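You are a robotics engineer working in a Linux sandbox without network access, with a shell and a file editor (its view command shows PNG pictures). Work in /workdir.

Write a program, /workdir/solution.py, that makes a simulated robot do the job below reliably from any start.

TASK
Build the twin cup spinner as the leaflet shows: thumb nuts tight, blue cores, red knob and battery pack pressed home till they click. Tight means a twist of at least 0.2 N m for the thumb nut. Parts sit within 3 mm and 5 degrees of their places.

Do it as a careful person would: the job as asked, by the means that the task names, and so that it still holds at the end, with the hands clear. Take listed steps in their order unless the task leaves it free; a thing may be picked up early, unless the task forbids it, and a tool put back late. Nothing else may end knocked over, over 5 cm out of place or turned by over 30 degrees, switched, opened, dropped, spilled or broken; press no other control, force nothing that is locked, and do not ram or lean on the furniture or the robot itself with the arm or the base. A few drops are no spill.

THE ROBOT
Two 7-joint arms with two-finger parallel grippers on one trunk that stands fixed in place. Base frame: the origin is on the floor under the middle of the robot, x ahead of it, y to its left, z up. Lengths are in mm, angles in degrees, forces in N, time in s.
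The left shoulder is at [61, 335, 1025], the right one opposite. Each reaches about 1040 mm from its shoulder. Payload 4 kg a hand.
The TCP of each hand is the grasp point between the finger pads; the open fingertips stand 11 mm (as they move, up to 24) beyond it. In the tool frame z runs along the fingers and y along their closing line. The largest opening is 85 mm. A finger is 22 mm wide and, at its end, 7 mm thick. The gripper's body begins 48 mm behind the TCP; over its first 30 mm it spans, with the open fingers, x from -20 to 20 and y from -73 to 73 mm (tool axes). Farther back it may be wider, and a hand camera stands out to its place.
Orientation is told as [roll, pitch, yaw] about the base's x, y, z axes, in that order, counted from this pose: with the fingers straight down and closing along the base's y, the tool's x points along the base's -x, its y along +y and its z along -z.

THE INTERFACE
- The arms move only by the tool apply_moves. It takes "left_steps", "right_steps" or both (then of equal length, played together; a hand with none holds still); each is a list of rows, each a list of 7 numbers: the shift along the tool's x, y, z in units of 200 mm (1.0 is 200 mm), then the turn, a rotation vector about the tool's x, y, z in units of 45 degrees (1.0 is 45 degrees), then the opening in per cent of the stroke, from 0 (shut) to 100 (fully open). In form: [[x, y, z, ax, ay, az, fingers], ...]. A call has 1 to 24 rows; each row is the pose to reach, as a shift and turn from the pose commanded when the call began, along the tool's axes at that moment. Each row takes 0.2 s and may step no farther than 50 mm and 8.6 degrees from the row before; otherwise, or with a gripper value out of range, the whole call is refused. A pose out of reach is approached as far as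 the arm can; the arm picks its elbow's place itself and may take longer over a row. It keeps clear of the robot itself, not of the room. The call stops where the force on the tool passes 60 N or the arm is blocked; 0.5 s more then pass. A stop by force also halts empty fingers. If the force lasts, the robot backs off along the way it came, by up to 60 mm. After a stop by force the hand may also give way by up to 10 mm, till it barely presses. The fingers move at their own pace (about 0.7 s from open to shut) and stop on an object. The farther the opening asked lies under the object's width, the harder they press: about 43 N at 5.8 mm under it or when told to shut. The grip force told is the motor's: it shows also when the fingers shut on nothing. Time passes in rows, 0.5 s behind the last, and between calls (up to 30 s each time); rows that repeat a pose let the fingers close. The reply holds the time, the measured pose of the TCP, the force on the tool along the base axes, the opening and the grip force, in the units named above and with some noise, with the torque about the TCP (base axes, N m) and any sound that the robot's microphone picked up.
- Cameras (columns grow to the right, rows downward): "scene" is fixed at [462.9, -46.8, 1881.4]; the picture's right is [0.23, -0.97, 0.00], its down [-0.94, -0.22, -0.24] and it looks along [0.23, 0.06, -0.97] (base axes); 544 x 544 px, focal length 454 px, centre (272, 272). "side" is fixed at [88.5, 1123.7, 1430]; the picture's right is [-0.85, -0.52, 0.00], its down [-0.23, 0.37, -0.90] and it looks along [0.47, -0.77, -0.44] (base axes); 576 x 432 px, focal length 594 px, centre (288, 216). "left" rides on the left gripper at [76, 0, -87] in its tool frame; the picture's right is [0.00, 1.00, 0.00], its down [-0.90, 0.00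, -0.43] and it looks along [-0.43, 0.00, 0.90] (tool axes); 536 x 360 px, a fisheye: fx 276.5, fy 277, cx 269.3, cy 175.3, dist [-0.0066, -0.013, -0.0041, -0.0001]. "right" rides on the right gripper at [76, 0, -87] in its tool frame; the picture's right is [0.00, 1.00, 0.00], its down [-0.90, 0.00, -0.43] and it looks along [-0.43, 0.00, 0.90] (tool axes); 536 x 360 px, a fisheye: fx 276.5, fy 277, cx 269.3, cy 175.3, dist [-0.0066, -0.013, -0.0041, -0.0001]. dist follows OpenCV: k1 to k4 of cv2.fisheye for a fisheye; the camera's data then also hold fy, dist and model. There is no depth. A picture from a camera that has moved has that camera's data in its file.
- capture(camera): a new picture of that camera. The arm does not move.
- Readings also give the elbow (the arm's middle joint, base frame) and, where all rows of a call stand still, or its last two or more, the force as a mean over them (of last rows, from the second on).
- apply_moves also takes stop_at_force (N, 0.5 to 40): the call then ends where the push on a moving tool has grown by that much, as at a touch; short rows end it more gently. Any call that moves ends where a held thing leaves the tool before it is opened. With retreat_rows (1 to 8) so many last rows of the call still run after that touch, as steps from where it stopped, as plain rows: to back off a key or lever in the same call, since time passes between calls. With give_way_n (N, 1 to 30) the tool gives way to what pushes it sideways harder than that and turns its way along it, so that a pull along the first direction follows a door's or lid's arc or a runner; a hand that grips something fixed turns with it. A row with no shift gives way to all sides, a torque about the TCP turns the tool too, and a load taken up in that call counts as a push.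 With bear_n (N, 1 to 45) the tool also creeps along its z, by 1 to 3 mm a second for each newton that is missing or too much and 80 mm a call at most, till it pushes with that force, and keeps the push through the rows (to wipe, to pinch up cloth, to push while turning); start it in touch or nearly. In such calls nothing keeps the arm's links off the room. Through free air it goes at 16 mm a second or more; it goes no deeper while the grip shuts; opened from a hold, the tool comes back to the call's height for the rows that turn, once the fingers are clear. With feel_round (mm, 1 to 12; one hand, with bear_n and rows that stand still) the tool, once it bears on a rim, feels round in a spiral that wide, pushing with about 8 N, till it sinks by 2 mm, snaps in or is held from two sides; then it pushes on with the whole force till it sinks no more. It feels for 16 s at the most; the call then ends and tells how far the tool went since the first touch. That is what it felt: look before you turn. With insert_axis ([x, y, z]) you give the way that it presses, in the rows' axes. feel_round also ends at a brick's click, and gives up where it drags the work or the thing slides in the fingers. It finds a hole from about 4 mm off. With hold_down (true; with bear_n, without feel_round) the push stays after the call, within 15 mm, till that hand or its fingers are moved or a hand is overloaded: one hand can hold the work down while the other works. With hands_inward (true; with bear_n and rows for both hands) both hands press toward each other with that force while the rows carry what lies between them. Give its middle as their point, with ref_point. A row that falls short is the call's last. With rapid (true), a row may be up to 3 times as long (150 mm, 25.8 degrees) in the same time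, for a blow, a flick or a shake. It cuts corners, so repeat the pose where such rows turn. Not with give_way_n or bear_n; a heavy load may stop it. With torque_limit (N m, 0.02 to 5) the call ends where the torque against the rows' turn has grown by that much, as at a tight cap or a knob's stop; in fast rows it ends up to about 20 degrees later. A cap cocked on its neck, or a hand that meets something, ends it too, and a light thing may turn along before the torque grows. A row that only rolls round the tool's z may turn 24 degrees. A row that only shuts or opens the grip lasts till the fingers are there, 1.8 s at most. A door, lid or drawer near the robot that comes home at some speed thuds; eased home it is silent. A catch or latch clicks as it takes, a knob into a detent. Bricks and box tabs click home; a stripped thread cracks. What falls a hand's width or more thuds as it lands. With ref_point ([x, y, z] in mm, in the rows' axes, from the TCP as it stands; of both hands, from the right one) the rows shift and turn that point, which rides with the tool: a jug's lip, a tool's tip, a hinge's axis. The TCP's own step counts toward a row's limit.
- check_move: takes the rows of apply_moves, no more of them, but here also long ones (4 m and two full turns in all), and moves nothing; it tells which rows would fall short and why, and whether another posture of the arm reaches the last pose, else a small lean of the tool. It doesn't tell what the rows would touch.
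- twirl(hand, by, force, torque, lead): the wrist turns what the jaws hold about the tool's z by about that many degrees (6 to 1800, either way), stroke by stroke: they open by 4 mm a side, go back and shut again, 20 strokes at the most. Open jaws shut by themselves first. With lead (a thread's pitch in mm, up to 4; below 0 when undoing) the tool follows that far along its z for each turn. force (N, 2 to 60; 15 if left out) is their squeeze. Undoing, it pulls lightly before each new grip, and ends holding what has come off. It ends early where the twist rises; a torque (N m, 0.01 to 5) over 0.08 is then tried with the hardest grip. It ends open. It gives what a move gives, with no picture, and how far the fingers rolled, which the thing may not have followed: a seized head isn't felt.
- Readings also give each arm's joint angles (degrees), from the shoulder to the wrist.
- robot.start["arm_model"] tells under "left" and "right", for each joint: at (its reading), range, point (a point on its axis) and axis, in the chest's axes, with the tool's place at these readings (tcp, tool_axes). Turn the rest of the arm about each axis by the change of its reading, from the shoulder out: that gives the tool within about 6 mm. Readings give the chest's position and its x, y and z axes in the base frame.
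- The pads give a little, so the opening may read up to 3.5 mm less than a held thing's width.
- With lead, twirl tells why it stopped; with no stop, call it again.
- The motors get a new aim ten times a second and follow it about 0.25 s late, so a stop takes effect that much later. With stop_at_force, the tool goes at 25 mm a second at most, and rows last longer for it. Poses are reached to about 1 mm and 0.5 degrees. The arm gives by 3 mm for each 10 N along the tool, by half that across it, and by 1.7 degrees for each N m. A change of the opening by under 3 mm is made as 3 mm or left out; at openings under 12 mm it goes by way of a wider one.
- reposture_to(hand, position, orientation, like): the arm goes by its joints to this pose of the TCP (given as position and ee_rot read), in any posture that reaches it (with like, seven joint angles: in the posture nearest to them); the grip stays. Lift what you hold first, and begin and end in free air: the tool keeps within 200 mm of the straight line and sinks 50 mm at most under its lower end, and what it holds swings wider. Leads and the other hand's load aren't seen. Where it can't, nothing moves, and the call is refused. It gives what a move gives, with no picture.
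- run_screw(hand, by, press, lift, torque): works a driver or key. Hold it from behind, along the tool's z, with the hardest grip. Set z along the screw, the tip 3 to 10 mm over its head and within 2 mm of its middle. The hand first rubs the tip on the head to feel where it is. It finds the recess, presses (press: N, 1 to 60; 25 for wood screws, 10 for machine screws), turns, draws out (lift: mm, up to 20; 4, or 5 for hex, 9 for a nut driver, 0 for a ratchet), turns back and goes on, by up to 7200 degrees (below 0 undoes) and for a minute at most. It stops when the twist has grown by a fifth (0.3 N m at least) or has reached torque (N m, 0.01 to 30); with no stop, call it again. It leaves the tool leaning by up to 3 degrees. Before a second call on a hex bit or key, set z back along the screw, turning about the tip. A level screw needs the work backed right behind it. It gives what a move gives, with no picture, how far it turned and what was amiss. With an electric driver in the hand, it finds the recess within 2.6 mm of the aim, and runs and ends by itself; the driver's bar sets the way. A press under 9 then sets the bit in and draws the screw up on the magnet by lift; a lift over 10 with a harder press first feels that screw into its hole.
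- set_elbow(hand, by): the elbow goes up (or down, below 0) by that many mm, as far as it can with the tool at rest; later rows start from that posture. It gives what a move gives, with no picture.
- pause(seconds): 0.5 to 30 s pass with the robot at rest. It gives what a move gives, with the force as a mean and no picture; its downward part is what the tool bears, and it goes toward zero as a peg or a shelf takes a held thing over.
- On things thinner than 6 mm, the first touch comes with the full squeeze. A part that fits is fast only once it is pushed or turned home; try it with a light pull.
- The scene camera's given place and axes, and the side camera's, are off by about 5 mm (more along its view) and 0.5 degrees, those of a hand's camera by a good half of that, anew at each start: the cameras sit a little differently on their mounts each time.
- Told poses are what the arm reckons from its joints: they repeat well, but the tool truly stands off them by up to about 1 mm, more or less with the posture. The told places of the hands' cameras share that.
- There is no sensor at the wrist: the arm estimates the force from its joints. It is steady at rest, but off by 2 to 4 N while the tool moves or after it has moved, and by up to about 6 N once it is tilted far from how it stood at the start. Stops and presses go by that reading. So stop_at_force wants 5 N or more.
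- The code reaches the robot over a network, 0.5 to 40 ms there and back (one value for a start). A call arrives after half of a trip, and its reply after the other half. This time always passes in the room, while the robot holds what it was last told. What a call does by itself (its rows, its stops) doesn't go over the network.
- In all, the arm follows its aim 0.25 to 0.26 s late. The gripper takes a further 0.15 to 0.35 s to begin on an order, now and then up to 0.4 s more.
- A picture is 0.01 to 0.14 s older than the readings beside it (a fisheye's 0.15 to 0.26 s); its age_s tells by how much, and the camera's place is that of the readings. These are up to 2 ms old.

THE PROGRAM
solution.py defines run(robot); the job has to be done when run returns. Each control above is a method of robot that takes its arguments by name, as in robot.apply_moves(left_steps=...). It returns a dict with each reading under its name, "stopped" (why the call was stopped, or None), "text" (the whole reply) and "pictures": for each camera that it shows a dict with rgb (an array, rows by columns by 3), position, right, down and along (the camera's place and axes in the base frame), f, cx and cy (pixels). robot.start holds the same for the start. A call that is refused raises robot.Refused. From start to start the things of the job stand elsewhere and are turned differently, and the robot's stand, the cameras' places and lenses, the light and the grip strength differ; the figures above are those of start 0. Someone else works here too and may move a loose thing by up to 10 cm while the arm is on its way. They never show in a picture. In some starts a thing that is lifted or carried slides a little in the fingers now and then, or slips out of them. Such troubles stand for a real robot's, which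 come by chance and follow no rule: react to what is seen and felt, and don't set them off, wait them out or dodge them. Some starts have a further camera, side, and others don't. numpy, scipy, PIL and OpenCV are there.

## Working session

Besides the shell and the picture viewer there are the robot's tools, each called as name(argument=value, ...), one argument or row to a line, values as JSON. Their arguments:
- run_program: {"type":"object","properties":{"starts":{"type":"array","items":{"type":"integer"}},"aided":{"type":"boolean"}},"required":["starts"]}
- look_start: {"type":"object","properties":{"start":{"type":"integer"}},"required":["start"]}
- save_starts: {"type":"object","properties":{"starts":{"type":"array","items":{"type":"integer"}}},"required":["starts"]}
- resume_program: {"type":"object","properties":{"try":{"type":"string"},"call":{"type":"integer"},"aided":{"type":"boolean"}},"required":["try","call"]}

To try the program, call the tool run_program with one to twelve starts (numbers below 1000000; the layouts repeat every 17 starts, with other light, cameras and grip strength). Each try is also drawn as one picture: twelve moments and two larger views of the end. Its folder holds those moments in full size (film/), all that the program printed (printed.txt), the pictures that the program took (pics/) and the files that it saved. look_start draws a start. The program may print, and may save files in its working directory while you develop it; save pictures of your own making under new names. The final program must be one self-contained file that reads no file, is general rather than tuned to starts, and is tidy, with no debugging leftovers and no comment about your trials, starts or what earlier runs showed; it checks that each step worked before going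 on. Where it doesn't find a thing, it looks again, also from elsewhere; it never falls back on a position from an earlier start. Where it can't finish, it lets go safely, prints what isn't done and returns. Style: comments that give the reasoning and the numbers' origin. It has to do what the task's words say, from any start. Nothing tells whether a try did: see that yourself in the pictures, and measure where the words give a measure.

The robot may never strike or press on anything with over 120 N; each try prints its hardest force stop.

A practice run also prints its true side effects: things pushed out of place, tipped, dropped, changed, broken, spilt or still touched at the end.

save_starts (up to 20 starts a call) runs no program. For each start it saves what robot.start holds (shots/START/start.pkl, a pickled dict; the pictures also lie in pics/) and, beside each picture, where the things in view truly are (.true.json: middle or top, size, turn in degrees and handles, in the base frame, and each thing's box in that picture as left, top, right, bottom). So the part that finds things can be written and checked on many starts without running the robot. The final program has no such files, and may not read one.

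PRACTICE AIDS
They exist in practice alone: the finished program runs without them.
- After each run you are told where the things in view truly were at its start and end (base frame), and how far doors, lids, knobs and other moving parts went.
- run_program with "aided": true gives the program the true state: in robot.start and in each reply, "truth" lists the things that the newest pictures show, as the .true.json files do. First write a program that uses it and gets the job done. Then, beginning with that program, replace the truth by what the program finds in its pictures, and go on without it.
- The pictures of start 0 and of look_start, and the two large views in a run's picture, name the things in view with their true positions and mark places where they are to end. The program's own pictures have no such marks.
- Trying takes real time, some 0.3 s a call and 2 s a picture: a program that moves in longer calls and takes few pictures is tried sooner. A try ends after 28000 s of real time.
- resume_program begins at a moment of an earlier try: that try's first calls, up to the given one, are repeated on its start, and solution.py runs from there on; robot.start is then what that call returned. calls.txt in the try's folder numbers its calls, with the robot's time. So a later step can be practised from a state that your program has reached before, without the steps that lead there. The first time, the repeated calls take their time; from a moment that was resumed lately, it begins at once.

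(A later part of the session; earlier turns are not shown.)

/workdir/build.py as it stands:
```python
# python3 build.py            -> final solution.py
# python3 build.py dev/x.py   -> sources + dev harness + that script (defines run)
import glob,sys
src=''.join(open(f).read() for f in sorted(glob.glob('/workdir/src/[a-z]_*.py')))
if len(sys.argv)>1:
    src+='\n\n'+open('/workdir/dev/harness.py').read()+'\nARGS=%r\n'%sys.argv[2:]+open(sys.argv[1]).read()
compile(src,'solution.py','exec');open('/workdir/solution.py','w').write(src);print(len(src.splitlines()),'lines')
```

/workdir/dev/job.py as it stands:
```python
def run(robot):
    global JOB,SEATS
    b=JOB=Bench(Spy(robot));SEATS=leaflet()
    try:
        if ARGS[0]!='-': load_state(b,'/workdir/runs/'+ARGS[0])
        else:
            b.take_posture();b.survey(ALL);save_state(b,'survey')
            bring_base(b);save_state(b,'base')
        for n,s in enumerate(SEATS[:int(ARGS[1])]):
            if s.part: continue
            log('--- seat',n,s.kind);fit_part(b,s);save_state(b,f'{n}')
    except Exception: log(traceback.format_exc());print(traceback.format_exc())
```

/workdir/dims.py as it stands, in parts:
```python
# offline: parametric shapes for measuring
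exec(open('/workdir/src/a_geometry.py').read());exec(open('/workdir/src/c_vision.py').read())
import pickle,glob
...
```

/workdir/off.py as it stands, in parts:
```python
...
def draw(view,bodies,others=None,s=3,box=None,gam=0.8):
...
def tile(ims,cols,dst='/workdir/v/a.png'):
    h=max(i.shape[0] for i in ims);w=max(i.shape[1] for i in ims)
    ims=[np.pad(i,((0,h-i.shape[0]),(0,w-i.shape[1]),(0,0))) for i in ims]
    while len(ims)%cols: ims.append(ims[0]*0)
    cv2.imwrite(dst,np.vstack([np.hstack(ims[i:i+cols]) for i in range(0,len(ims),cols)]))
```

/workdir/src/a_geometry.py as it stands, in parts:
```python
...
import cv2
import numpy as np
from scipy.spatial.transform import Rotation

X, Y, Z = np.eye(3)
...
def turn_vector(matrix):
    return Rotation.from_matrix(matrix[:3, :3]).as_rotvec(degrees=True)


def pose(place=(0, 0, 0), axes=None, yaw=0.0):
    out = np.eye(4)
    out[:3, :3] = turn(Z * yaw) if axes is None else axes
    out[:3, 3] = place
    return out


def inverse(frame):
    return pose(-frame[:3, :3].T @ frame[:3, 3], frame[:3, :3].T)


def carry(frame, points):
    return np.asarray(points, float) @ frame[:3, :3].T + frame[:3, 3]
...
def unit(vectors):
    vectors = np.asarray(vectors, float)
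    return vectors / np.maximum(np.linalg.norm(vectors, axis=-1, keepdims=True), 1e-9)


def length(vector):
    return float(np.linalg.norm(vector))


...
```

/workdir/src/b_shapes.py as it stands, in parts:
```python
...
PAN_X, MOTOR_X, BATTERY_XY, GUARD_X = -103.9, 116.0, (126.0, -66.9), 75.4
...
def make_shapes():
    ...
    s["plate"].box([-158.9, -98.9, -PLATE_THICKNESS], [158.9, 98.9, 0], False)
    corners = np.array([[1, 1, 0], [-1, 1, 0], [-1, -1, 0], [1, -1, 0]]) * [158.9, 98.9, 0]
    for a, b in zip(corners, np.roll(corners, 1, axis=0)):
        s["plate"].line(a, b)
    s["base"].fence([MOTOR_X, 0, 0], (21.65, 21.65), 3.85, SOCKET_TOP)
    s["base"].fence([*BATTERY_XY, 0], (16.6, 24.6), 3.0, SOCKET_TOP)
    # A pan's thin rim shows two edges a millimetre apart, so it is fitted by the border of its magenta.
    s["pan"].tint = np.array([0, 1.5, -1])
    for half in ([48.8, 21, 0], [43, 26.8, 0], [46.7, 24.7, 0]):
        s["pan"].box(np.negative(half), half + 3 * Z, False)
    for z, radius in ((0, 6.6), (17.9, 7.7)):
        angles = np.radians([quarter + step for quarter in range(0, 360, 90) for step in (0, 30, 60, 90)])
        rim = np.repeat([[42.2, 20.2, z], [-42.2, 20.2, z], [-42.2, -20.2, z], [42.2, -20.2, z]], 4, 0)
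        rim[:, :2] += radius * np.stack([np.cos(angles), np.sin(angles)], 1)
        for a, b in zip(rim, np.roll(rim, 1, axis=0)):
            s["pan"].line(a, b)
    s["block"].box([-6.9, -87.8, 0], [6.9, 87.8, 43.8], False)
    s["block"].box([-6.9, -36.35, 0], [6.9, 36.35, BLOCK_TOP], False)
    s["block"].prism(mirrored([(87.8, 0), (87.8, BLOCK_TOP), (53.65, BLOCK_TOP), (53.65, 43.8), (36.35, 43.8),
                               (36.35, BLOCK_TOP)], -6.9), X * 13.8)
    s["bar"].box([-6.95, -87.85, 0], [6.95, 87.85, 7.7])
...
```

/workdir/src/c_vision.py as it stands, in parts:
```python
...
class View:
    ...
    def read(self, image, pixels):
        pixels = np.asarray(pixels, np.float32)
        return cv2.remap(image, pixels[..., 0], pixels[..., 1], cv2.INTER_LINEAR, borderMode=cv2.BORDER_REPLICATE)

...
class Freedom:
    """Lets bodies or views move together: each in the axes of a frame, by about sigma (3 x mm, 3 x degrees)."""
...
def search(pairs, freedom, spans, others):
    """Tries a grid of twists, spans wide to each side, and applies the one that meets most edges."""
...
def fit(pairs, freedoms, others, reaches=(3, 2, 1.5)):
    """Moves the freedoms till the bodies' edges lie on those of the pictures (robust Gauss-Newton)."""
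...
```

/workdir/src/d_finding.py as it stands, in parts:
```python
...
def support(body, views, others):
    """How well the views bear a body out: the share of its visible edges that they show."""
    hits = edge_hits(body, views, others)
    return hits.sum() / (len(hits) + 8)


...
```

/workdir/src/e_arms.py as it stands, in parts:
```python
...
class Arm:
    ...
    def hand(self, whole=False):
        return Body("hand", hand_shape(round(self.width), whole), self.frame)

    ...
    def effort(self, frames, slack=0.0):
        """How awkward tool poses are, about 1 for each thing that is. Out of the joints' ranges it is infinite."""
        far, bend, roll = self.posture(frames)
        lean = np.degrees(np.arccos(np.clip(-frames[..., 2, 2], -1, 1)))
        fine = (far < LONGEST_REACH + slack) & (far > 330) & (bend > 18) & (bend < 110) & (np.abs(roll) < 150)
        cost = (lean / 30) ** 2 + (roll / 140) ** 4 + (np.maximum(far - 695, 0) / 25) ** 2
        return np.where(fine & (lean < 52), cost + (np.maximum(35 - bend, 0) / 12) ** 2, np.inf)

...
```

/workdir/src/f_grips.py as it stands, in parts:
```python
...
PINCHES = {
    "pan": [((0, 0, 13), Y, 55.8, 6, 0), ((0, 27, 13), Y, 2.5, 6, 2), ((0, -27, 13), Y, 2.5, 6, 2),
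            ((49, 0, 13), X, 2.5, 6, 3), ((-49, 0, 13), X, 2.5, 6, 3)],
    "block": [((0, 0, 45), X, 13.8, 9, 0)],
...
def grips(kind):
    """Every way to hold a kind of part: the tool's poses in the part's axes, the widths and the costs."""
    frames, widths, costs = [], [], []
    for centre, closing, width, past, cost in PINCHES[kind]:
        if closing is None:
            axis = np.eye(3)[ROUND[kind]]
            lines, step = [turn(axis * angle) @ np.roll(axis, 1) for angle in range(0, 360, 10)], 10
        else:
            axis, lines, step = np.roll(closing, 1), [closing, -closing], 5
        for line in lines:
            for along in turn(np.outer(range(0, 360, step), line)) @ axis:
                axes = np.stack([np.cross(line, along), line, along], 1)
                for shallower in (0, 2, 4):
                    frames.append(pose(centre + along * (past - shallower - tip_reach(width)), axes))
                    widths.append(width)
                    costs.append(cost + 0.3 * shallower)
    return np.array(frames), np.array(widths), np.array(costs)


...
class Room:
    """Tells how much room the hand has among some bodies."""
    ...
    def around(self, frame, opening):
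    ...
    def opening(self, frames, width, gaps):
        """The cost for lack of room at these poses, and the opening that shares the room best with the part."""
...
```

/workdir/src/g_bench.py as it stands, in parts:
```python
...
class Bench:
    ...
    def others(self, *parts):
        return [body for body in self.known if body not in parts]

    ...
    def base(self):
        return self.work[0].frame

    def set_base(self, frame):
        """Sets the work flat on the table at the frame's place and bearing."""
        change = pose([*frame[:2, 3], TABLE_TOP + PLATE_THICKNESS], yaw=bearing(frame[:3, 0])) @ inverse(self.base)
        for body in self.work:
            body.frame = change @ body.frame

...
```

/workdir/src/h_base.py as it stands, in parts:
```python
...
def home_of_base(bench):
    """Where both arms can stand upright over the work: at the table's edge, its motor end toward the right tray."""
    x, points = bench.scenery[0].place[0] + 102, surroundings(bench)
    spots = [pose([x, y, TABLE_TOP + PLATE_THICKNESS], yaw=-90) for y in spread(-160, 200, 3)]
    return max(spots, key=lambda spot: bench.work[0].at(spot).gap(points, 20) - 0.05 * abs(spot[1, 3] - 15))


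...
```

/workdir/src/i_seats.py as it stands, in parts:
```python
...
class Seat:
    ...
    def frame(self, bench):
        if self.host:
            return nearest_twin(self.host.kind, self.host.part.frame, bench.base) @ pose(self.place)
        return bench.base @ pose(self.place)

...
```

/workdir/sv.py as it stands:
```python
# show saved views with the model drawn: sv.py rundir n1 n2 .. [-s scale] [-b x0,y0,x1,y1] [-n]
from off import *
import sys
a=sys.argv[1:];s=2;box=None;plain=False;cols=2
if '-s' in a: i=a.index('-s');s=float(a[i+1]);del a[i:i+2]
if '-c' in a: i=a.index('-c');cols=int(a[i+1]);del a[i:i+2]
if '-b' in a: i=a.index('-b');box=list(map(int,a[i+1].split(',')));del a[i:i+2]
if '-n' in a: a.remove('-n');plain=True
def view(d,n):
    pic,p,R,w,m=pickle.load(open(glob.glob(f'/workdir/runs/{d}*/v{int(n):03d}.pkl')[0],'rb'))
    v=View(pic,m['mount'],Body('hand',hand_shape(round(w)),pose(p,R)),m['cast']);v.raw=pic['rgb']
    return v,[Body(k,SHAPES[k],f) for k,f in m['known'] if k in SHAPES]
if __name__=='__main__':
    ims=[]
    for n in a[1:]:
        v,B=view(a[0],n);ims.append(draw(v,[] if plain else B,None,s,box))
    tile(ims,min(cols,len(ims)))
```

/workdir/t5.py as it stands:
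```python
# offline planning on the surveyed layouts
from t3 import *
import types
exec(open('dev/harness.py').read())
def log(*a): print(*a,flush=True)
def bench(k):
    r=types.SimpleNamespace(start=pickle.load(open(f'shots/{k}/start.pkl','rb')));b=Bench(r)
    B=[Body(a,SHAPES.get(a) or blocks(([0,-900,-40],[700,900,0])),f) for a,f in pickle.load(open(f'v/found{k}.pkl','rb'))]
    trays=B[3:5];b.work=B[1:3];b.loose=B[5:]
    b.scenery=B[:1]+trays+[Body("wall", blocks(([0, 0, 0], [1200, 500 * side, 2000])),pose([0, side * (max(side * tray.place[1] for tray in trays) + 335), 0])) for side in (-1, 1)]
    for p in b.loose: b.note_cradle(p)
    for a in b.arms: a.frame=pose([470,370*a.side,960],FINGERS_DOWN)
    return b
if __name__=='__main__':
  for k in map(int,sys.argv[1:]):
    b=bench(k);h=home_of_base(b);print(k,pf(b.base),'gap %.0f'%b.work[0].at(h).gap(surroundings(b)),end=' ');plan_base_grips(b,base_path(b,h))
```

```bash
cd /workdir && cat runs/013_start0/log.txt
```

```text
--- seat 0 pan
plan pan left cost 3.2 w 2.5 open 16/13 at [ 0. 27.  7.] | lean 0 roll -91 far 557 | lean 0 roll -91 far 599 1.0s
plan pan left cost 3.3 w 2.5 open 16/13 at [  0. -27.   7.] | lean 0 roll 88 far 572 | lean 0 roll 89 far 599 0.9s
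  #46 t102 14 l  613.8 314.4 878.5 | 0.3 0.2 88.5 F -0.1 1.5 0.6 w 85.1 
  view 1 left
review pan [640.43 313.45 747.86] y88.4 t0.0 moved [-0.67  1.06 -0.25] [-0.    0.   -0.21] 0.86/127 0.2s
  #48 t104 6 l  614.4 314.5 814.1 | -0.3 -0.1 88.5 F 0.7 1.0 0.0 w 16.7 
  view 2 left
review pan [640.58 313.48 747.96] y88.3 t0.0 moved [ 0.03 -0.15  0.1 ] [-0.   -0.   -0.01] 0.83/100 0.1s
  #50 t106 6 l {'stop_at_force': 10} 612.8 314.4 779.0 | -0.2 -0.1 88.5 F 1.3 1.3 1.9 w 16.7 
  #51 t107 1 l  613.5 314.5 780.2 | 0.2 0.0 88.5 F 0.6 0.6 2.0 w 2.7 
  #52 t108 4 l  613.0 314.4 794.6 | 0.2 0.0 88.5 F 0.0 1.7 -1.0 w 2.7 
  #53 t110 5 l  612.8 314.1 899.3 | 0.3 0.0 88.5 F 1.0 0.9 1.2 w 2.7 
  #54 t112 6 l  620.2 133.0 898.2 | -0.6 -0.1 89.0 F 1.6 1.7 0.0 w 2.7 
  #55 t114 8 l  620.8 134.7 805.8 | 0.2 -0.1 89.0 F 2.8 0.2 -1.4 w 2.7 
  view 3 left
work [600.74  29.82 756.37] y-90.9 t0.0 moved [ 0.36 -0.86  0.33] [-0.02 -0.04  0.03] 0.75/378 0.1s
load pan moved (tool axes) [-0.49  0.48  2.4 ] [-0.36 -0.32  0.03] 0.67/36 0.1s
  #57 t116 2 l  620.2 133.2 801.4 | 0.1 0.4 89.0 F 1.0 0.3 -0.7 w 2.7 
  view 4 left
work [600.66  29.3  756.47] y-90.8 t0.1 moved [ 0.53 -0.07  0.1 ] [-0.05  0.    0.02] 0.77/349 0.1s
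load pan moved (tool axes) [ 0.41  0.24 -0.75] [0.08 0.78 0.25] 0.75/53 0.1s
  #59 t117 3 l  621.1 132.6 793.7 | -0.6 -0.9 89.5 F 0.9 1.7 -0.3 w 2.7 
  #60 t119 6 l {'stop_at_force': 8} 621.3 131.9 788.3 | -0.3 0.0 89.4 F -0.1 2.2 3.3 w 2.7 
left to go -0.9640214244244578
  #61 t120 1 l  621.3 132.1 785.4 | -0.3 0.0 89.5 F 2.0 1.6 0.5 w 12.9 
  #62 t121 4 l  621.0 131.8 821.2 | -0.3 0.0 89.4 F 1.5 1.6 -0.4 w 12.9 
  #63 t123 5 l  621.3 132.0 891.9 | -0.3 0.0 89.9 F 1.3 -0.4 -0.4 w 85.1 
  view 5 left
work [600.73  28.94 756.74] y-91.0 t0.1 moved [0.35 0.08 0.27] [ 0.   -0.05 -0.12] 0.81/525 0.1s
accept pan [-1.12 -0.13  0.32] [-0.35 -0.23  0.36] 0.86/127
=== STATE 0 call 64 t 123 real 48
--- seat 1 pan
plan pan left cost 3.1 w 2.5 open 16/13 at [ -0. -27.   7.] | lean 0 roll -92 far 572 | lean 0 roll -91 far 516 0.6s
  #65 t126 8 l  619.9 444.7 878.8 | 0.1 -0.3 87.9 F 0.8 1.9 -0.3 w 85.1 
  view 6 left
review pan [645.09 443.   748.13] y-91.8 t0.0 moved [ 0.82 -0.46  0.08] [ 0.    0.   -0.09] 0.87/127 0.2s
  #67 t128 6 l  617.5 443.2 814.3 | 0.2 0.0 88.3 F 2.2 0.8 0.8 w 16.3 
  view 7 left
review pan [644.72 443.18 748.03] y-91.7 t0.0 moved [-0.17 -0.38 -0.1 ] [-0.    0.    0.12] 0.79/99 0.1s
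  #69 t130 6 l {'stop_at_force': 10} 618.5 443.9 779.7 | -0.1 0.0 88.3 F 0.4 1.2 2.0 w 16.3 
  #70 t131 1 l  618.4 443.9 779.8 | -0.2 0.0 88.3 F 0.5 0.9 1.8 w 2.7 
  #71 t133 4 l  618.8 443.7 794.8 | -0.2 0.0 88.3 F 0.7 0.9 -1.2 w 2.7 
  #72 t134 5 l  618.4 443.9 899.0 | -0.1 0.0 88.3 F 1.7 0.3 0.4 w 2.7 
  #73 t136 9 l  530.5 134.3 899.5 | 0.2 0.3 88.9 F 0.3 2.5 0.8 w 2.7 
  #74 t139 8 l  530.6 134.8 806.4 | -0.1 0.1 88.9 F -0.2 0.9 -0.2 w 2.7 
  view 8 left
work [600.56  29.74 756.2 ] y-91.0 t0.1 moved [-0.8  -0.18 -0.54] [-0.05 -0.02 -0.03] 0.73/317 0.1s
load pan moved (tool axes) [-0.61  0.39  1.94] [-0.29 -0.19 -0.02] 0.68/36 0.1s
  #76 t140 2 l  531.2 133.8 800.2 | -0.1 0.2 89.4 F 0.0 1.6 0.3 w 2.7 
  view 9 left
work [601.32  29.76 755.83] y-90.9 t0.1 moved [-0.04  0.76 -0.37] [0.02 0.02 0.08] 0.74/303 0.2s
load pan moved (tool axes) [-0.33  0.01 -0.05] [ 0.01  0.17 -0.08] 0.71/36 0.1s
  #78 t141 2 l  531.1 134.2 795.0 | -0.1 0.2 88.9 F 0.3 0.3 -2.6 w 2.7 
  #79 t143 7 l {'stop_at_force': 8} 531.5 133.8 787.9 | -0.2 0.0 89.0 F -0.3 0.6 0.3 w 2.7 stopped in row 7 (left hand): FORCE; 
left to go -1.0365222533241671
  #80 t144 1 l  531.5 133.8 787.8 | -0.2 0.0 89.0 F 0.0 0.4 -0.3 w 12.9 
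  #81 t146 4 l  530.7 134.2 822.9 | -0.2 0.0 89.0 F -0.1 0.4 -0.2 w 12.9 
  #82 t147 5 l  530.8 133.7 891.8 | -0.4 -0.4 88.9 F -0.3 1.3 0.1 w 85.1 
  view 10 left
work [601.44  29.33 754.95] y-91.0 t0.1 moved [ 0.43  0.12 -0.88] [ 0.02 -0.03 -0.08] 0.74/524 0.1s
accept pan [ 0.71 -0.74  1.64] [ 0.47  0.12 -0.03] 0.86/127
=== STATE 1 call 83 t 147 real 91
--- seat 2 block
plan block right cost 0.7 w 13.8 open 28/22 at [ 0.   -0.78 36.03] | lean 5 roll -0 far 688 | lean 5 roll -1 far 658 0.0s
plan block right cost 0.7 w 13.8 open 28/22 at [ 0.    0.78 36.03] | lean 5 roll -0 far 679 | lean 5 roll -1 far 658 0.0s
  #84 t151 13 l  468.8 370.6 958.9 | 0.5 0.0 -179.7 F 1.5 1.0 0.2 w 85.1 
  #85 t153 9 r  748.4 -177.0 879.3 | 0.3 4.8 179.8 F -0.1 -1.4 -0.7 w 85.1 
  view 11 right
review block [ 753.16 -177.18  748.22] y89.9 t0.0 moved [-0.02 -0.06  0.11] [ 0.   -0.   -0.08] 0.89/144 0.7s
  #87 t156 4 r  749.0 -177.6 844.1 | -0.3 5.5 179.8 F 0.7 -1.4 -0.4 w 27.7 
  view 12 right
review block [ 753.21 -177.13  748.34] y89.9 t0.0 moved [ 0.05 -0.05  0.12] [-0.    0.    0.05] 0.89/140 0.1s
  #89 t158 6 r {'stop_at_force': 10} 752.5 -176.5 809.0 | -0.1 4.6 -179.8 F -1.1 -1.0 -0.1 w 27.7 
  #90 t159 1 r  752.5 -176.5 808.7 | -0.1 4.6 -179.8 F -0.8 -1.1 -0.3 w 14.1 
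  #91 t160 4 r  751.8 -177.0 823.4 | -0.1 4.6 -179.8 F -0.3 -0.8 -2.1 w 14.1 
  #92 t162 5 r  752.1 -176.7 928.1 | 0.0 4.5 -179.8 F 0.3 -1.0 -1.5 w 14.1 
  #93 t164 8 r  600.7 65.3 927.9 | 0.1 5.1 179.0 F -0.7 -1.0 -1.2 w 14.1 
  #94 t165 2 r  601.1 64.1 914.6 | 0.2 5.1 179.0 F -0.8 -1.2 -0.8 w 14.1 
  view 13 right
work [602.2   29.91 757.32] y-91.0 t0.1 moved [-0.58  0.75  2.37] [-0.   0.1  0. ] 0.75/761 0.2s
load block moved (tool axes) [-0.57 -0.05 -0.4 ] [-0.07  0.5   0.13] 0.81/97 0.1s
  #96 t166 2 r  602.5 64.5 907.7 | -0.2 4.5 179.0 F 0.3 -0.7 -1.2 w 14.1 
  view 14 right
TROUBLE in sight_work the base is not where it was seen
Traceback (most recent call last):
  File "solution.py", line 1836, in run
    log('--- seat',n,s.kind);fit_part(b,s);save_state(b,f'{n}')
                             ~~~~~~~~^^^^^
  File "solution.py", line 1717, in fit_part
    line_up(bench, arm, seat)
    ~~~~~~~^^^^^^^^^^^^^^^^^^
  File "solution.py", line 1689, in line_up
    bench.sight_work(view, seat.play(bench))
    ~~~~~~~~~~~~~~~~^^^^^^^^^^^^^^^^^^^^^^^^
  File "solution.py", line 1803, in g
    try: r=f(*a,**k)
           ~^^^^^^^^
  File "solution.py", line 1419, in sight_work
    raise Trouble("the base is not where it was seen")
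<run_path>.Trouble: the base is not where it was seen
```

```bash
cd /workdir && python3 sv.py 013 3 13 14 12 -s 1.6
```

```text
(no output)
```

View /workdir/v/a.png

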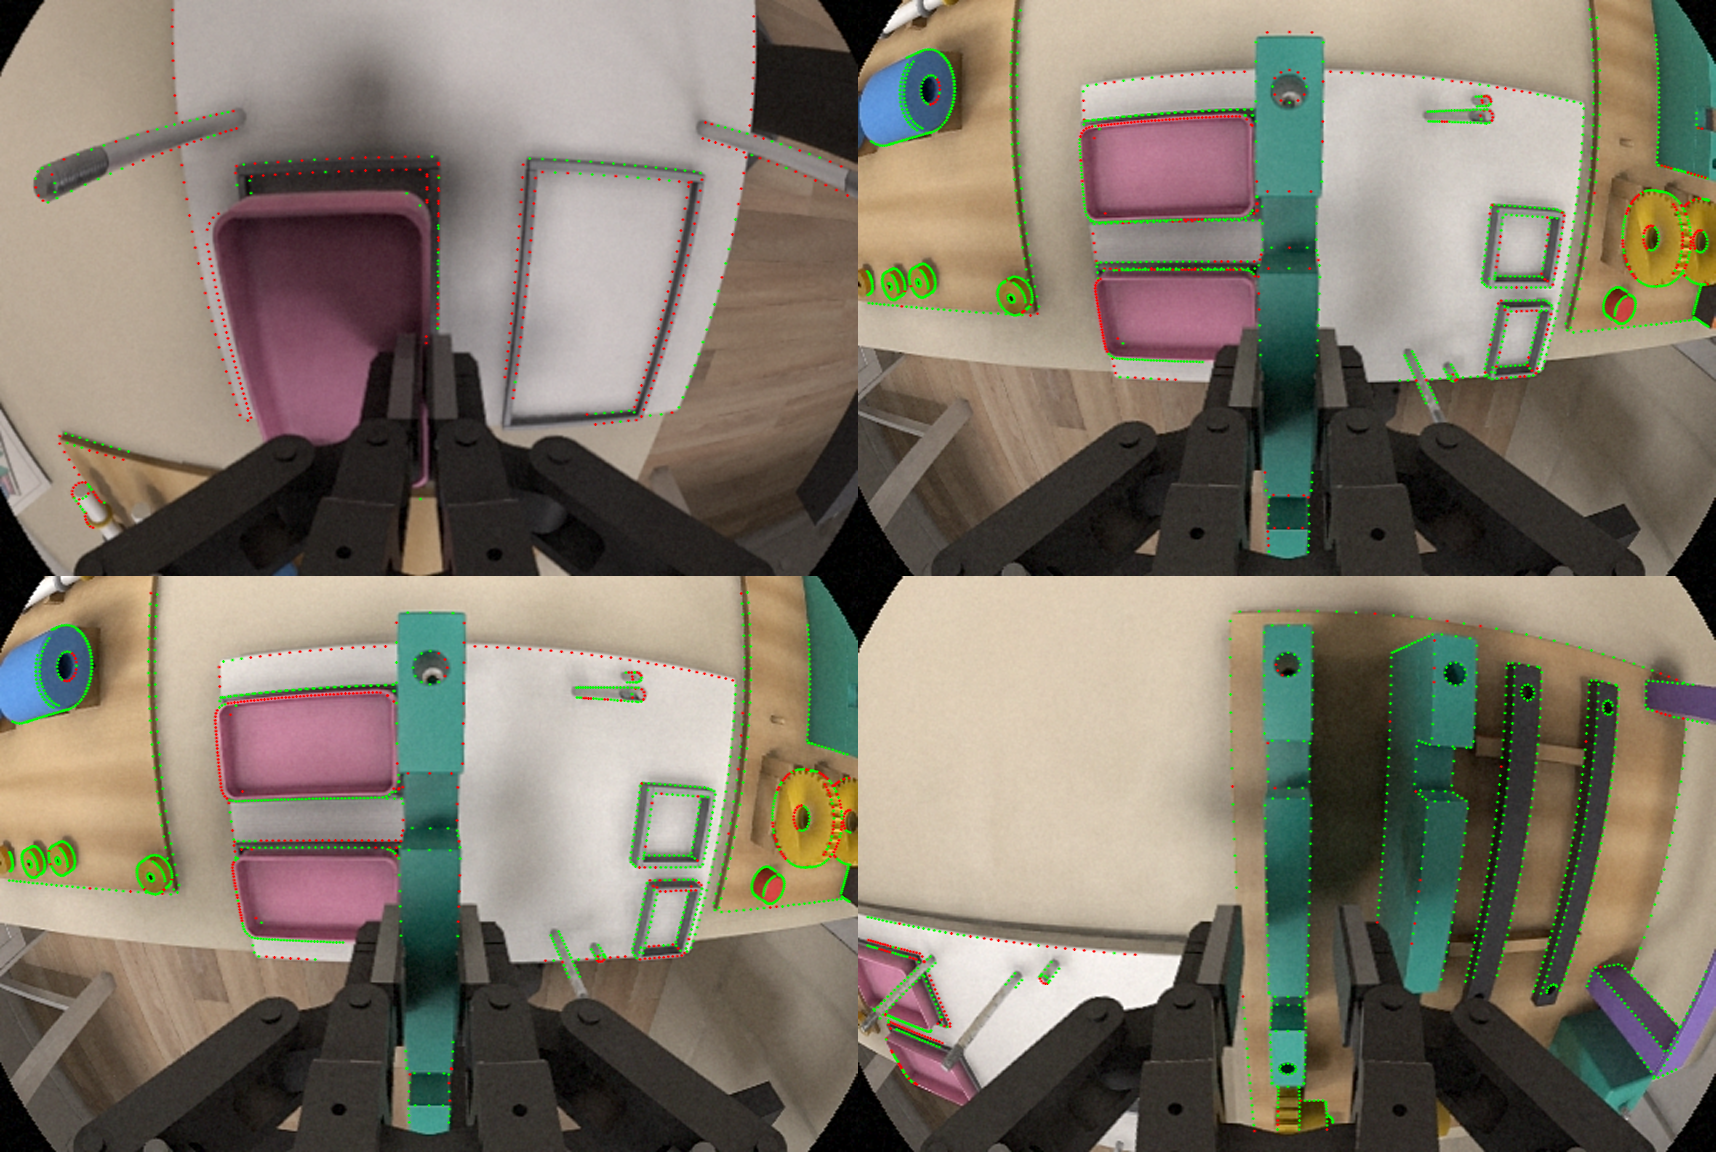

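```bash
cd /workdir && cat > q2.py <<'E'
from sv import *
v,B=view('013',14)
W=[b for b in B if b.kind in('plate','base','pan')];f0=W[0].frame
def sup(): 
    return [round(support(b,[v],B),2) for b in W],inverse(f0)@W[0].frame[:,3],turn_vector(inverse(f0)@W[0].frame)
print(sup())
wh=Freedom([5, 5, 0.8, 0.12, 0.12, 2],W,[f0]*4);pp=[(v,b) for b in W]
search(pp,wh,[5,5,0,0,0,1.5],B);print(sup())
fit(pp,[wh],B,(3,2));print(sup())
fit(pp,[wh],B,(2,1.5));print(sup())
from t5 import *
b=bench(0);b.set_base(home_of_base(b));p=[x for x in b.loose if x.kind=='pan'][0]
fr,w,c=grips('pan');k=[i for i in range(len(w)) if w[i]>50 and fr[i][2,2]<-.999]
goal=b.base@pose([PAN_X,45,0]);room=Room(b.others(p))
for i in k: print(c[i],fr[i][:3,3],b.left.effort(p.frame@fr[i]),b.left.effort(goal@fr[i]),room.opening([p.frame@fr[i]],w[i],(7,5,3.5)),room.opening([goal@fr[i]],w[i],(4,2.5)),Room([p]).around(p.frame@fr[i],70))
E
python3 q2.py
```

```text
([np.float64(0.66), np.float64(0.79), np.float64(0.56), np.float64(0.7)], array([0., 0., 0., 1.]), array([0., 0., 0.]))
([np.float64(0.35), np.float64(0.58), np.float64(0.58), np.float64(0.45)], array([0., 0., 0., 1.]), array([-0., -0.,  0.]))
([np.float64(0.36), np.float64(0.45), np.float64(0.33), np.float64(0.47)], array([ 0.57, -0.61, -0.03,  1.  ]), array([-0.04,  0.03, -0.27]))
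([np.float64(0.38), np.float64(0.47), np.float64(0.47), np.float64(0.47)], array([0.25, 0.75, 0.43, 1.  ]), array([-0.03,  0.  , -0.29]))
0.0 [-0.    0.   27.04] 0.16774292133302648 0.36763308891127733 (inf, 69.8) (0.25, 63.8) 7.0
0.6 [-0.    0.   29.04] 0.16774292133307828 0.36763308891127733 (inf, 69.8) (0.25, 63.8) 7.0
1.2 [-0.    0.   31.04] 0.16774292133312996 0.36763308891127733 (inf, 69.8) (0.25, 63.8) 7.0
0.0 [ 0.    0.   27.04] 0.17387478252142513 0.06609708527776506 (inf, 69.8) (0.25, 63.8) 7.0
0.6 [ 0.    0.   29.04] 0.17387478252137178 0.06609708527776506 (inf, 69.8) (0.25, 63.8) 7.0
1.2 [ 0.    0.   31.04] 0.17387478252131883 0.06609708527776506 (inf, 69.8) (0.25, 63.8) 7.0
```

```bash
cd /workdir && python3 - <<'E'
p='src/a_geometry.py';s=open(p).read()
s=s.replace("""def inverse(frame):
    return pose(-frame[:3, :3].T @ frame[:3, 3], frame[:3, :3].T)


""","")
s=s.replace("import numpy as np\n","import numpy as np\nfrom numpy.linalg import inv as inverse\n")
open(p,'w').write(s)
E
cat > q2.py <<'E'
from sv import *
ims=[]
for n,n0 in ((3,3),(4,3),(8,8),(9,8)):
    v,B=view('013',n);v0,B0=view('013',n0)
    i=min([i for i,b in enumerate(B0) if b.kind=='pan'],key=lambda i:length(B0[i].place-v0.place));p=B[i]
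    p.frame=v.hand.frame@inverse(v0.hand.frame)@B0[i].frame
    fr=Freedom([1,.3,.5,3,2,1],[p],[v.hand.frame@pose(Z*20)]);fit([(v,p)],[fr],B,(5,4,3,2,1.5));print(fr.total,fr.doubt,support(p,[v],B))
    ims.append(draw(v,[p],B,3.2,(100,90,310,310)))
tile(ims,2)
E
python3 q2.py
```

```text
[ 0.01  0.1   0.09 -3.81 -0.27 -0.01] [0.44 0.28 0.48 0.83 0.99 0.56] 0.6537749721376873
[-0.58  0.1   0.14 -3.17  0.06  0.  ] [0.49 0.29 0.48 0.85 1.12 0.65] 0.6760888941712507
[-0.37  0.06  0.09 -3.17 -0.09 -0.08] [0.48 0.29 0.49 0.85 1.22 0.67] 0.6699282219646467
[-0.95  0.09  0.08 -2.88 -0.23 -0.19] [0.43 0.28 0.49 0.84 1.34 0.75] 0.6892852484581748
```

```bash
cd /workdir && python3 - <<'E'
p='src/f_grips.py';s=open(p).read()
s=s.replace("""    "pan": [((0, 0, 13), Y, 55.8, 6, 0), ((0, 27, 13), Y, 2.5, 6, 2), ((0, -27, 13), Y, 2.5, 6, 2),
            ((49, 0, 13), X, 2.5, 6, 3), ((-49, 0, 13), X, 2.5, 6, 3)],""","""    "pan": [((0, 0, 13), Y, 55.6, 6, 0), ((49, 0, 13), X, 2.5, 6, 2.5), ((-49, 0, 13), X, 2.5, 6, 2.5),
            ((0, 26.5, 13), unit(Y - 0.057 * Z), 2.5, 6, 2), ((0, -26.5, 13), unit(Y + 0.057 * Z), 2.5, 6, 2)],""")
s=s.replace("""            axis, lines, step = np.roll(closing, 1), [closing, -closing], 5""","""            axis, lines, step = unit(np.cross(closing, np.roll(np.rint(closing), 1))), [closing, -closing], 5""")
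open(p,'w').write(s)
p='src/b_shapes.py';s=open(p).read()
s=s.replace("for half in ([48.8, 21, 0], [43, 26.8, 0], [46.7, 24.7, 0]):","for half in ([49.6, 21, 0], [43.8, 26.8, 0], [47.5, 24.7, 0]):")
s=s.replace("for z, radius in ((0, 6.6), (17.9, 7.7)):","for z, x, radius in ((0, 43, 6.6), (17.9, 42.2, 7.7)):")
s=s.replace("[[42.2, 20.2, z], [-42.2, 20.2, z], [-42.2, -20.2, z], [42.2, -20.2, z]]","[[x, 20.2, z], [-x, 20.2, z], [-x, -20.2, z], [x, -20.2, z]]")
open(p,'w').write(s)
E
python3 build.py dev/job.py 013_start0/state_1.pkl 8
```

```text
1834 lines
```

resume_program(
  try="013_start0",
  call=83,
)

```text
start 0: the program ran to its end; ended at 296 s after 100 calls; force stops 0; side effects: none; picture: runs/014_start0/film.png
truly, at the start (base frame, mm): spinner base middle [718.0, 40.0, 790.0], turned -89.0 degrees; pink drip pan middle [645.0, 444.0, 757.0], turned -92.0 degrees; bearing block middle [752.0, -177.0, 778.0], turned -90.0 degrees; clamp bar middle [752.0, -277.0, 762.0], turned -90.0 degrees; white arbor middle [798.0, 374.0, 771.0], turned -111.0 degrees; yellow gear middle [617.0, -184.0, 796.0], turned 92.0 degrees; pink drip pan middle [641.0, 314.0, 757.0], turned -92.0 degrees; bearing block middle [752.0, -227.0, 778.0], turned -90.0 degrees; clamp bar middle [752.0, -324.0, 762.0], turned -90.0 degrees; white arbor middle [853.0, 372.0, 771.0], turned -111.0 degrees; yellow gear middle [617.0, -249.0, 796.0], turned 92.0 degrees; spinner motor middle [617.0, -361.0, 791.0], turned -90.0 degrees; gear guard middle [754.0, -382.0, 801.0], turned -90.0 degrees; blue cup core middle [725.0, 437.0, 792.0], turned 114.0 degrees; blue cup core middle [721.0, 317.0, 792.0], turned 112.0 degrees; thumb nut middle [581.0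, 471.0, 755.0], turned -92.0 degrees
truly, at the end (base frame, mm): spinner base middle [601.0, 29.0, 790.0], turned -91.0 degrees; pink drip pan middle [558.0, 134.0, 765.0], turned -91.0 degrees; bearing block middle [602.0, 64.0, 786.0], turned -91.0 degrees; clamp bar middle [601.0, 64.0, 820.0], turned -91.0 degrees; white arbor middle [556.0, 53.0, 808.0], turned -1.0 degrees; yellow gear middle [617.0, -184.0, 796.0], turned 98.0 degrees; pink drip pan middle [648.0, 132.0, 765.0], turned -91.0 degrees; bearing block middle [600.0, -16.0, 786.0], turned -91.0 degrees; clamp bar middle [752.0, -324.0, 762.0], turned -90.0 degrees; white arbor middle [646.0, 52.0, 808.0], turned -1.0 degrees; yellow gear middle [617.0, -249.0, 796.0], turned 98.0 degrees; spinner motor middle [617.0, -361.0, 791.0], turned -90.0 degrees; gear guard middle [754.0, -382.0, 801.0], turned -90.0 degrees; blue cup core middle [725.0, 437.0, 792.0], turned 178.0 degrees; blue cup core middle [721.0, 317.0, 792.0], turned 178.0 degrees; thumb nut middle [581.0, 471.0, 755.0], turned -92.0 degrees
Traceback (most recent call last):
  File "solution.py", line 1833, in run
    log('--- seat',n,s.kind);fit_part(b,s);save_state(b,f'{n}')
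                             ~~~~~~~~^^^^^
  File "solution.py", line 1711, in fit_part
    plan = fetch(bench, seat)
  File "solution.py", line 1671, in fetch
    raise Trouble(f"no grip on the {seat.kind} serves")
<run_path>.Trouble: no grip on the bar serves
```

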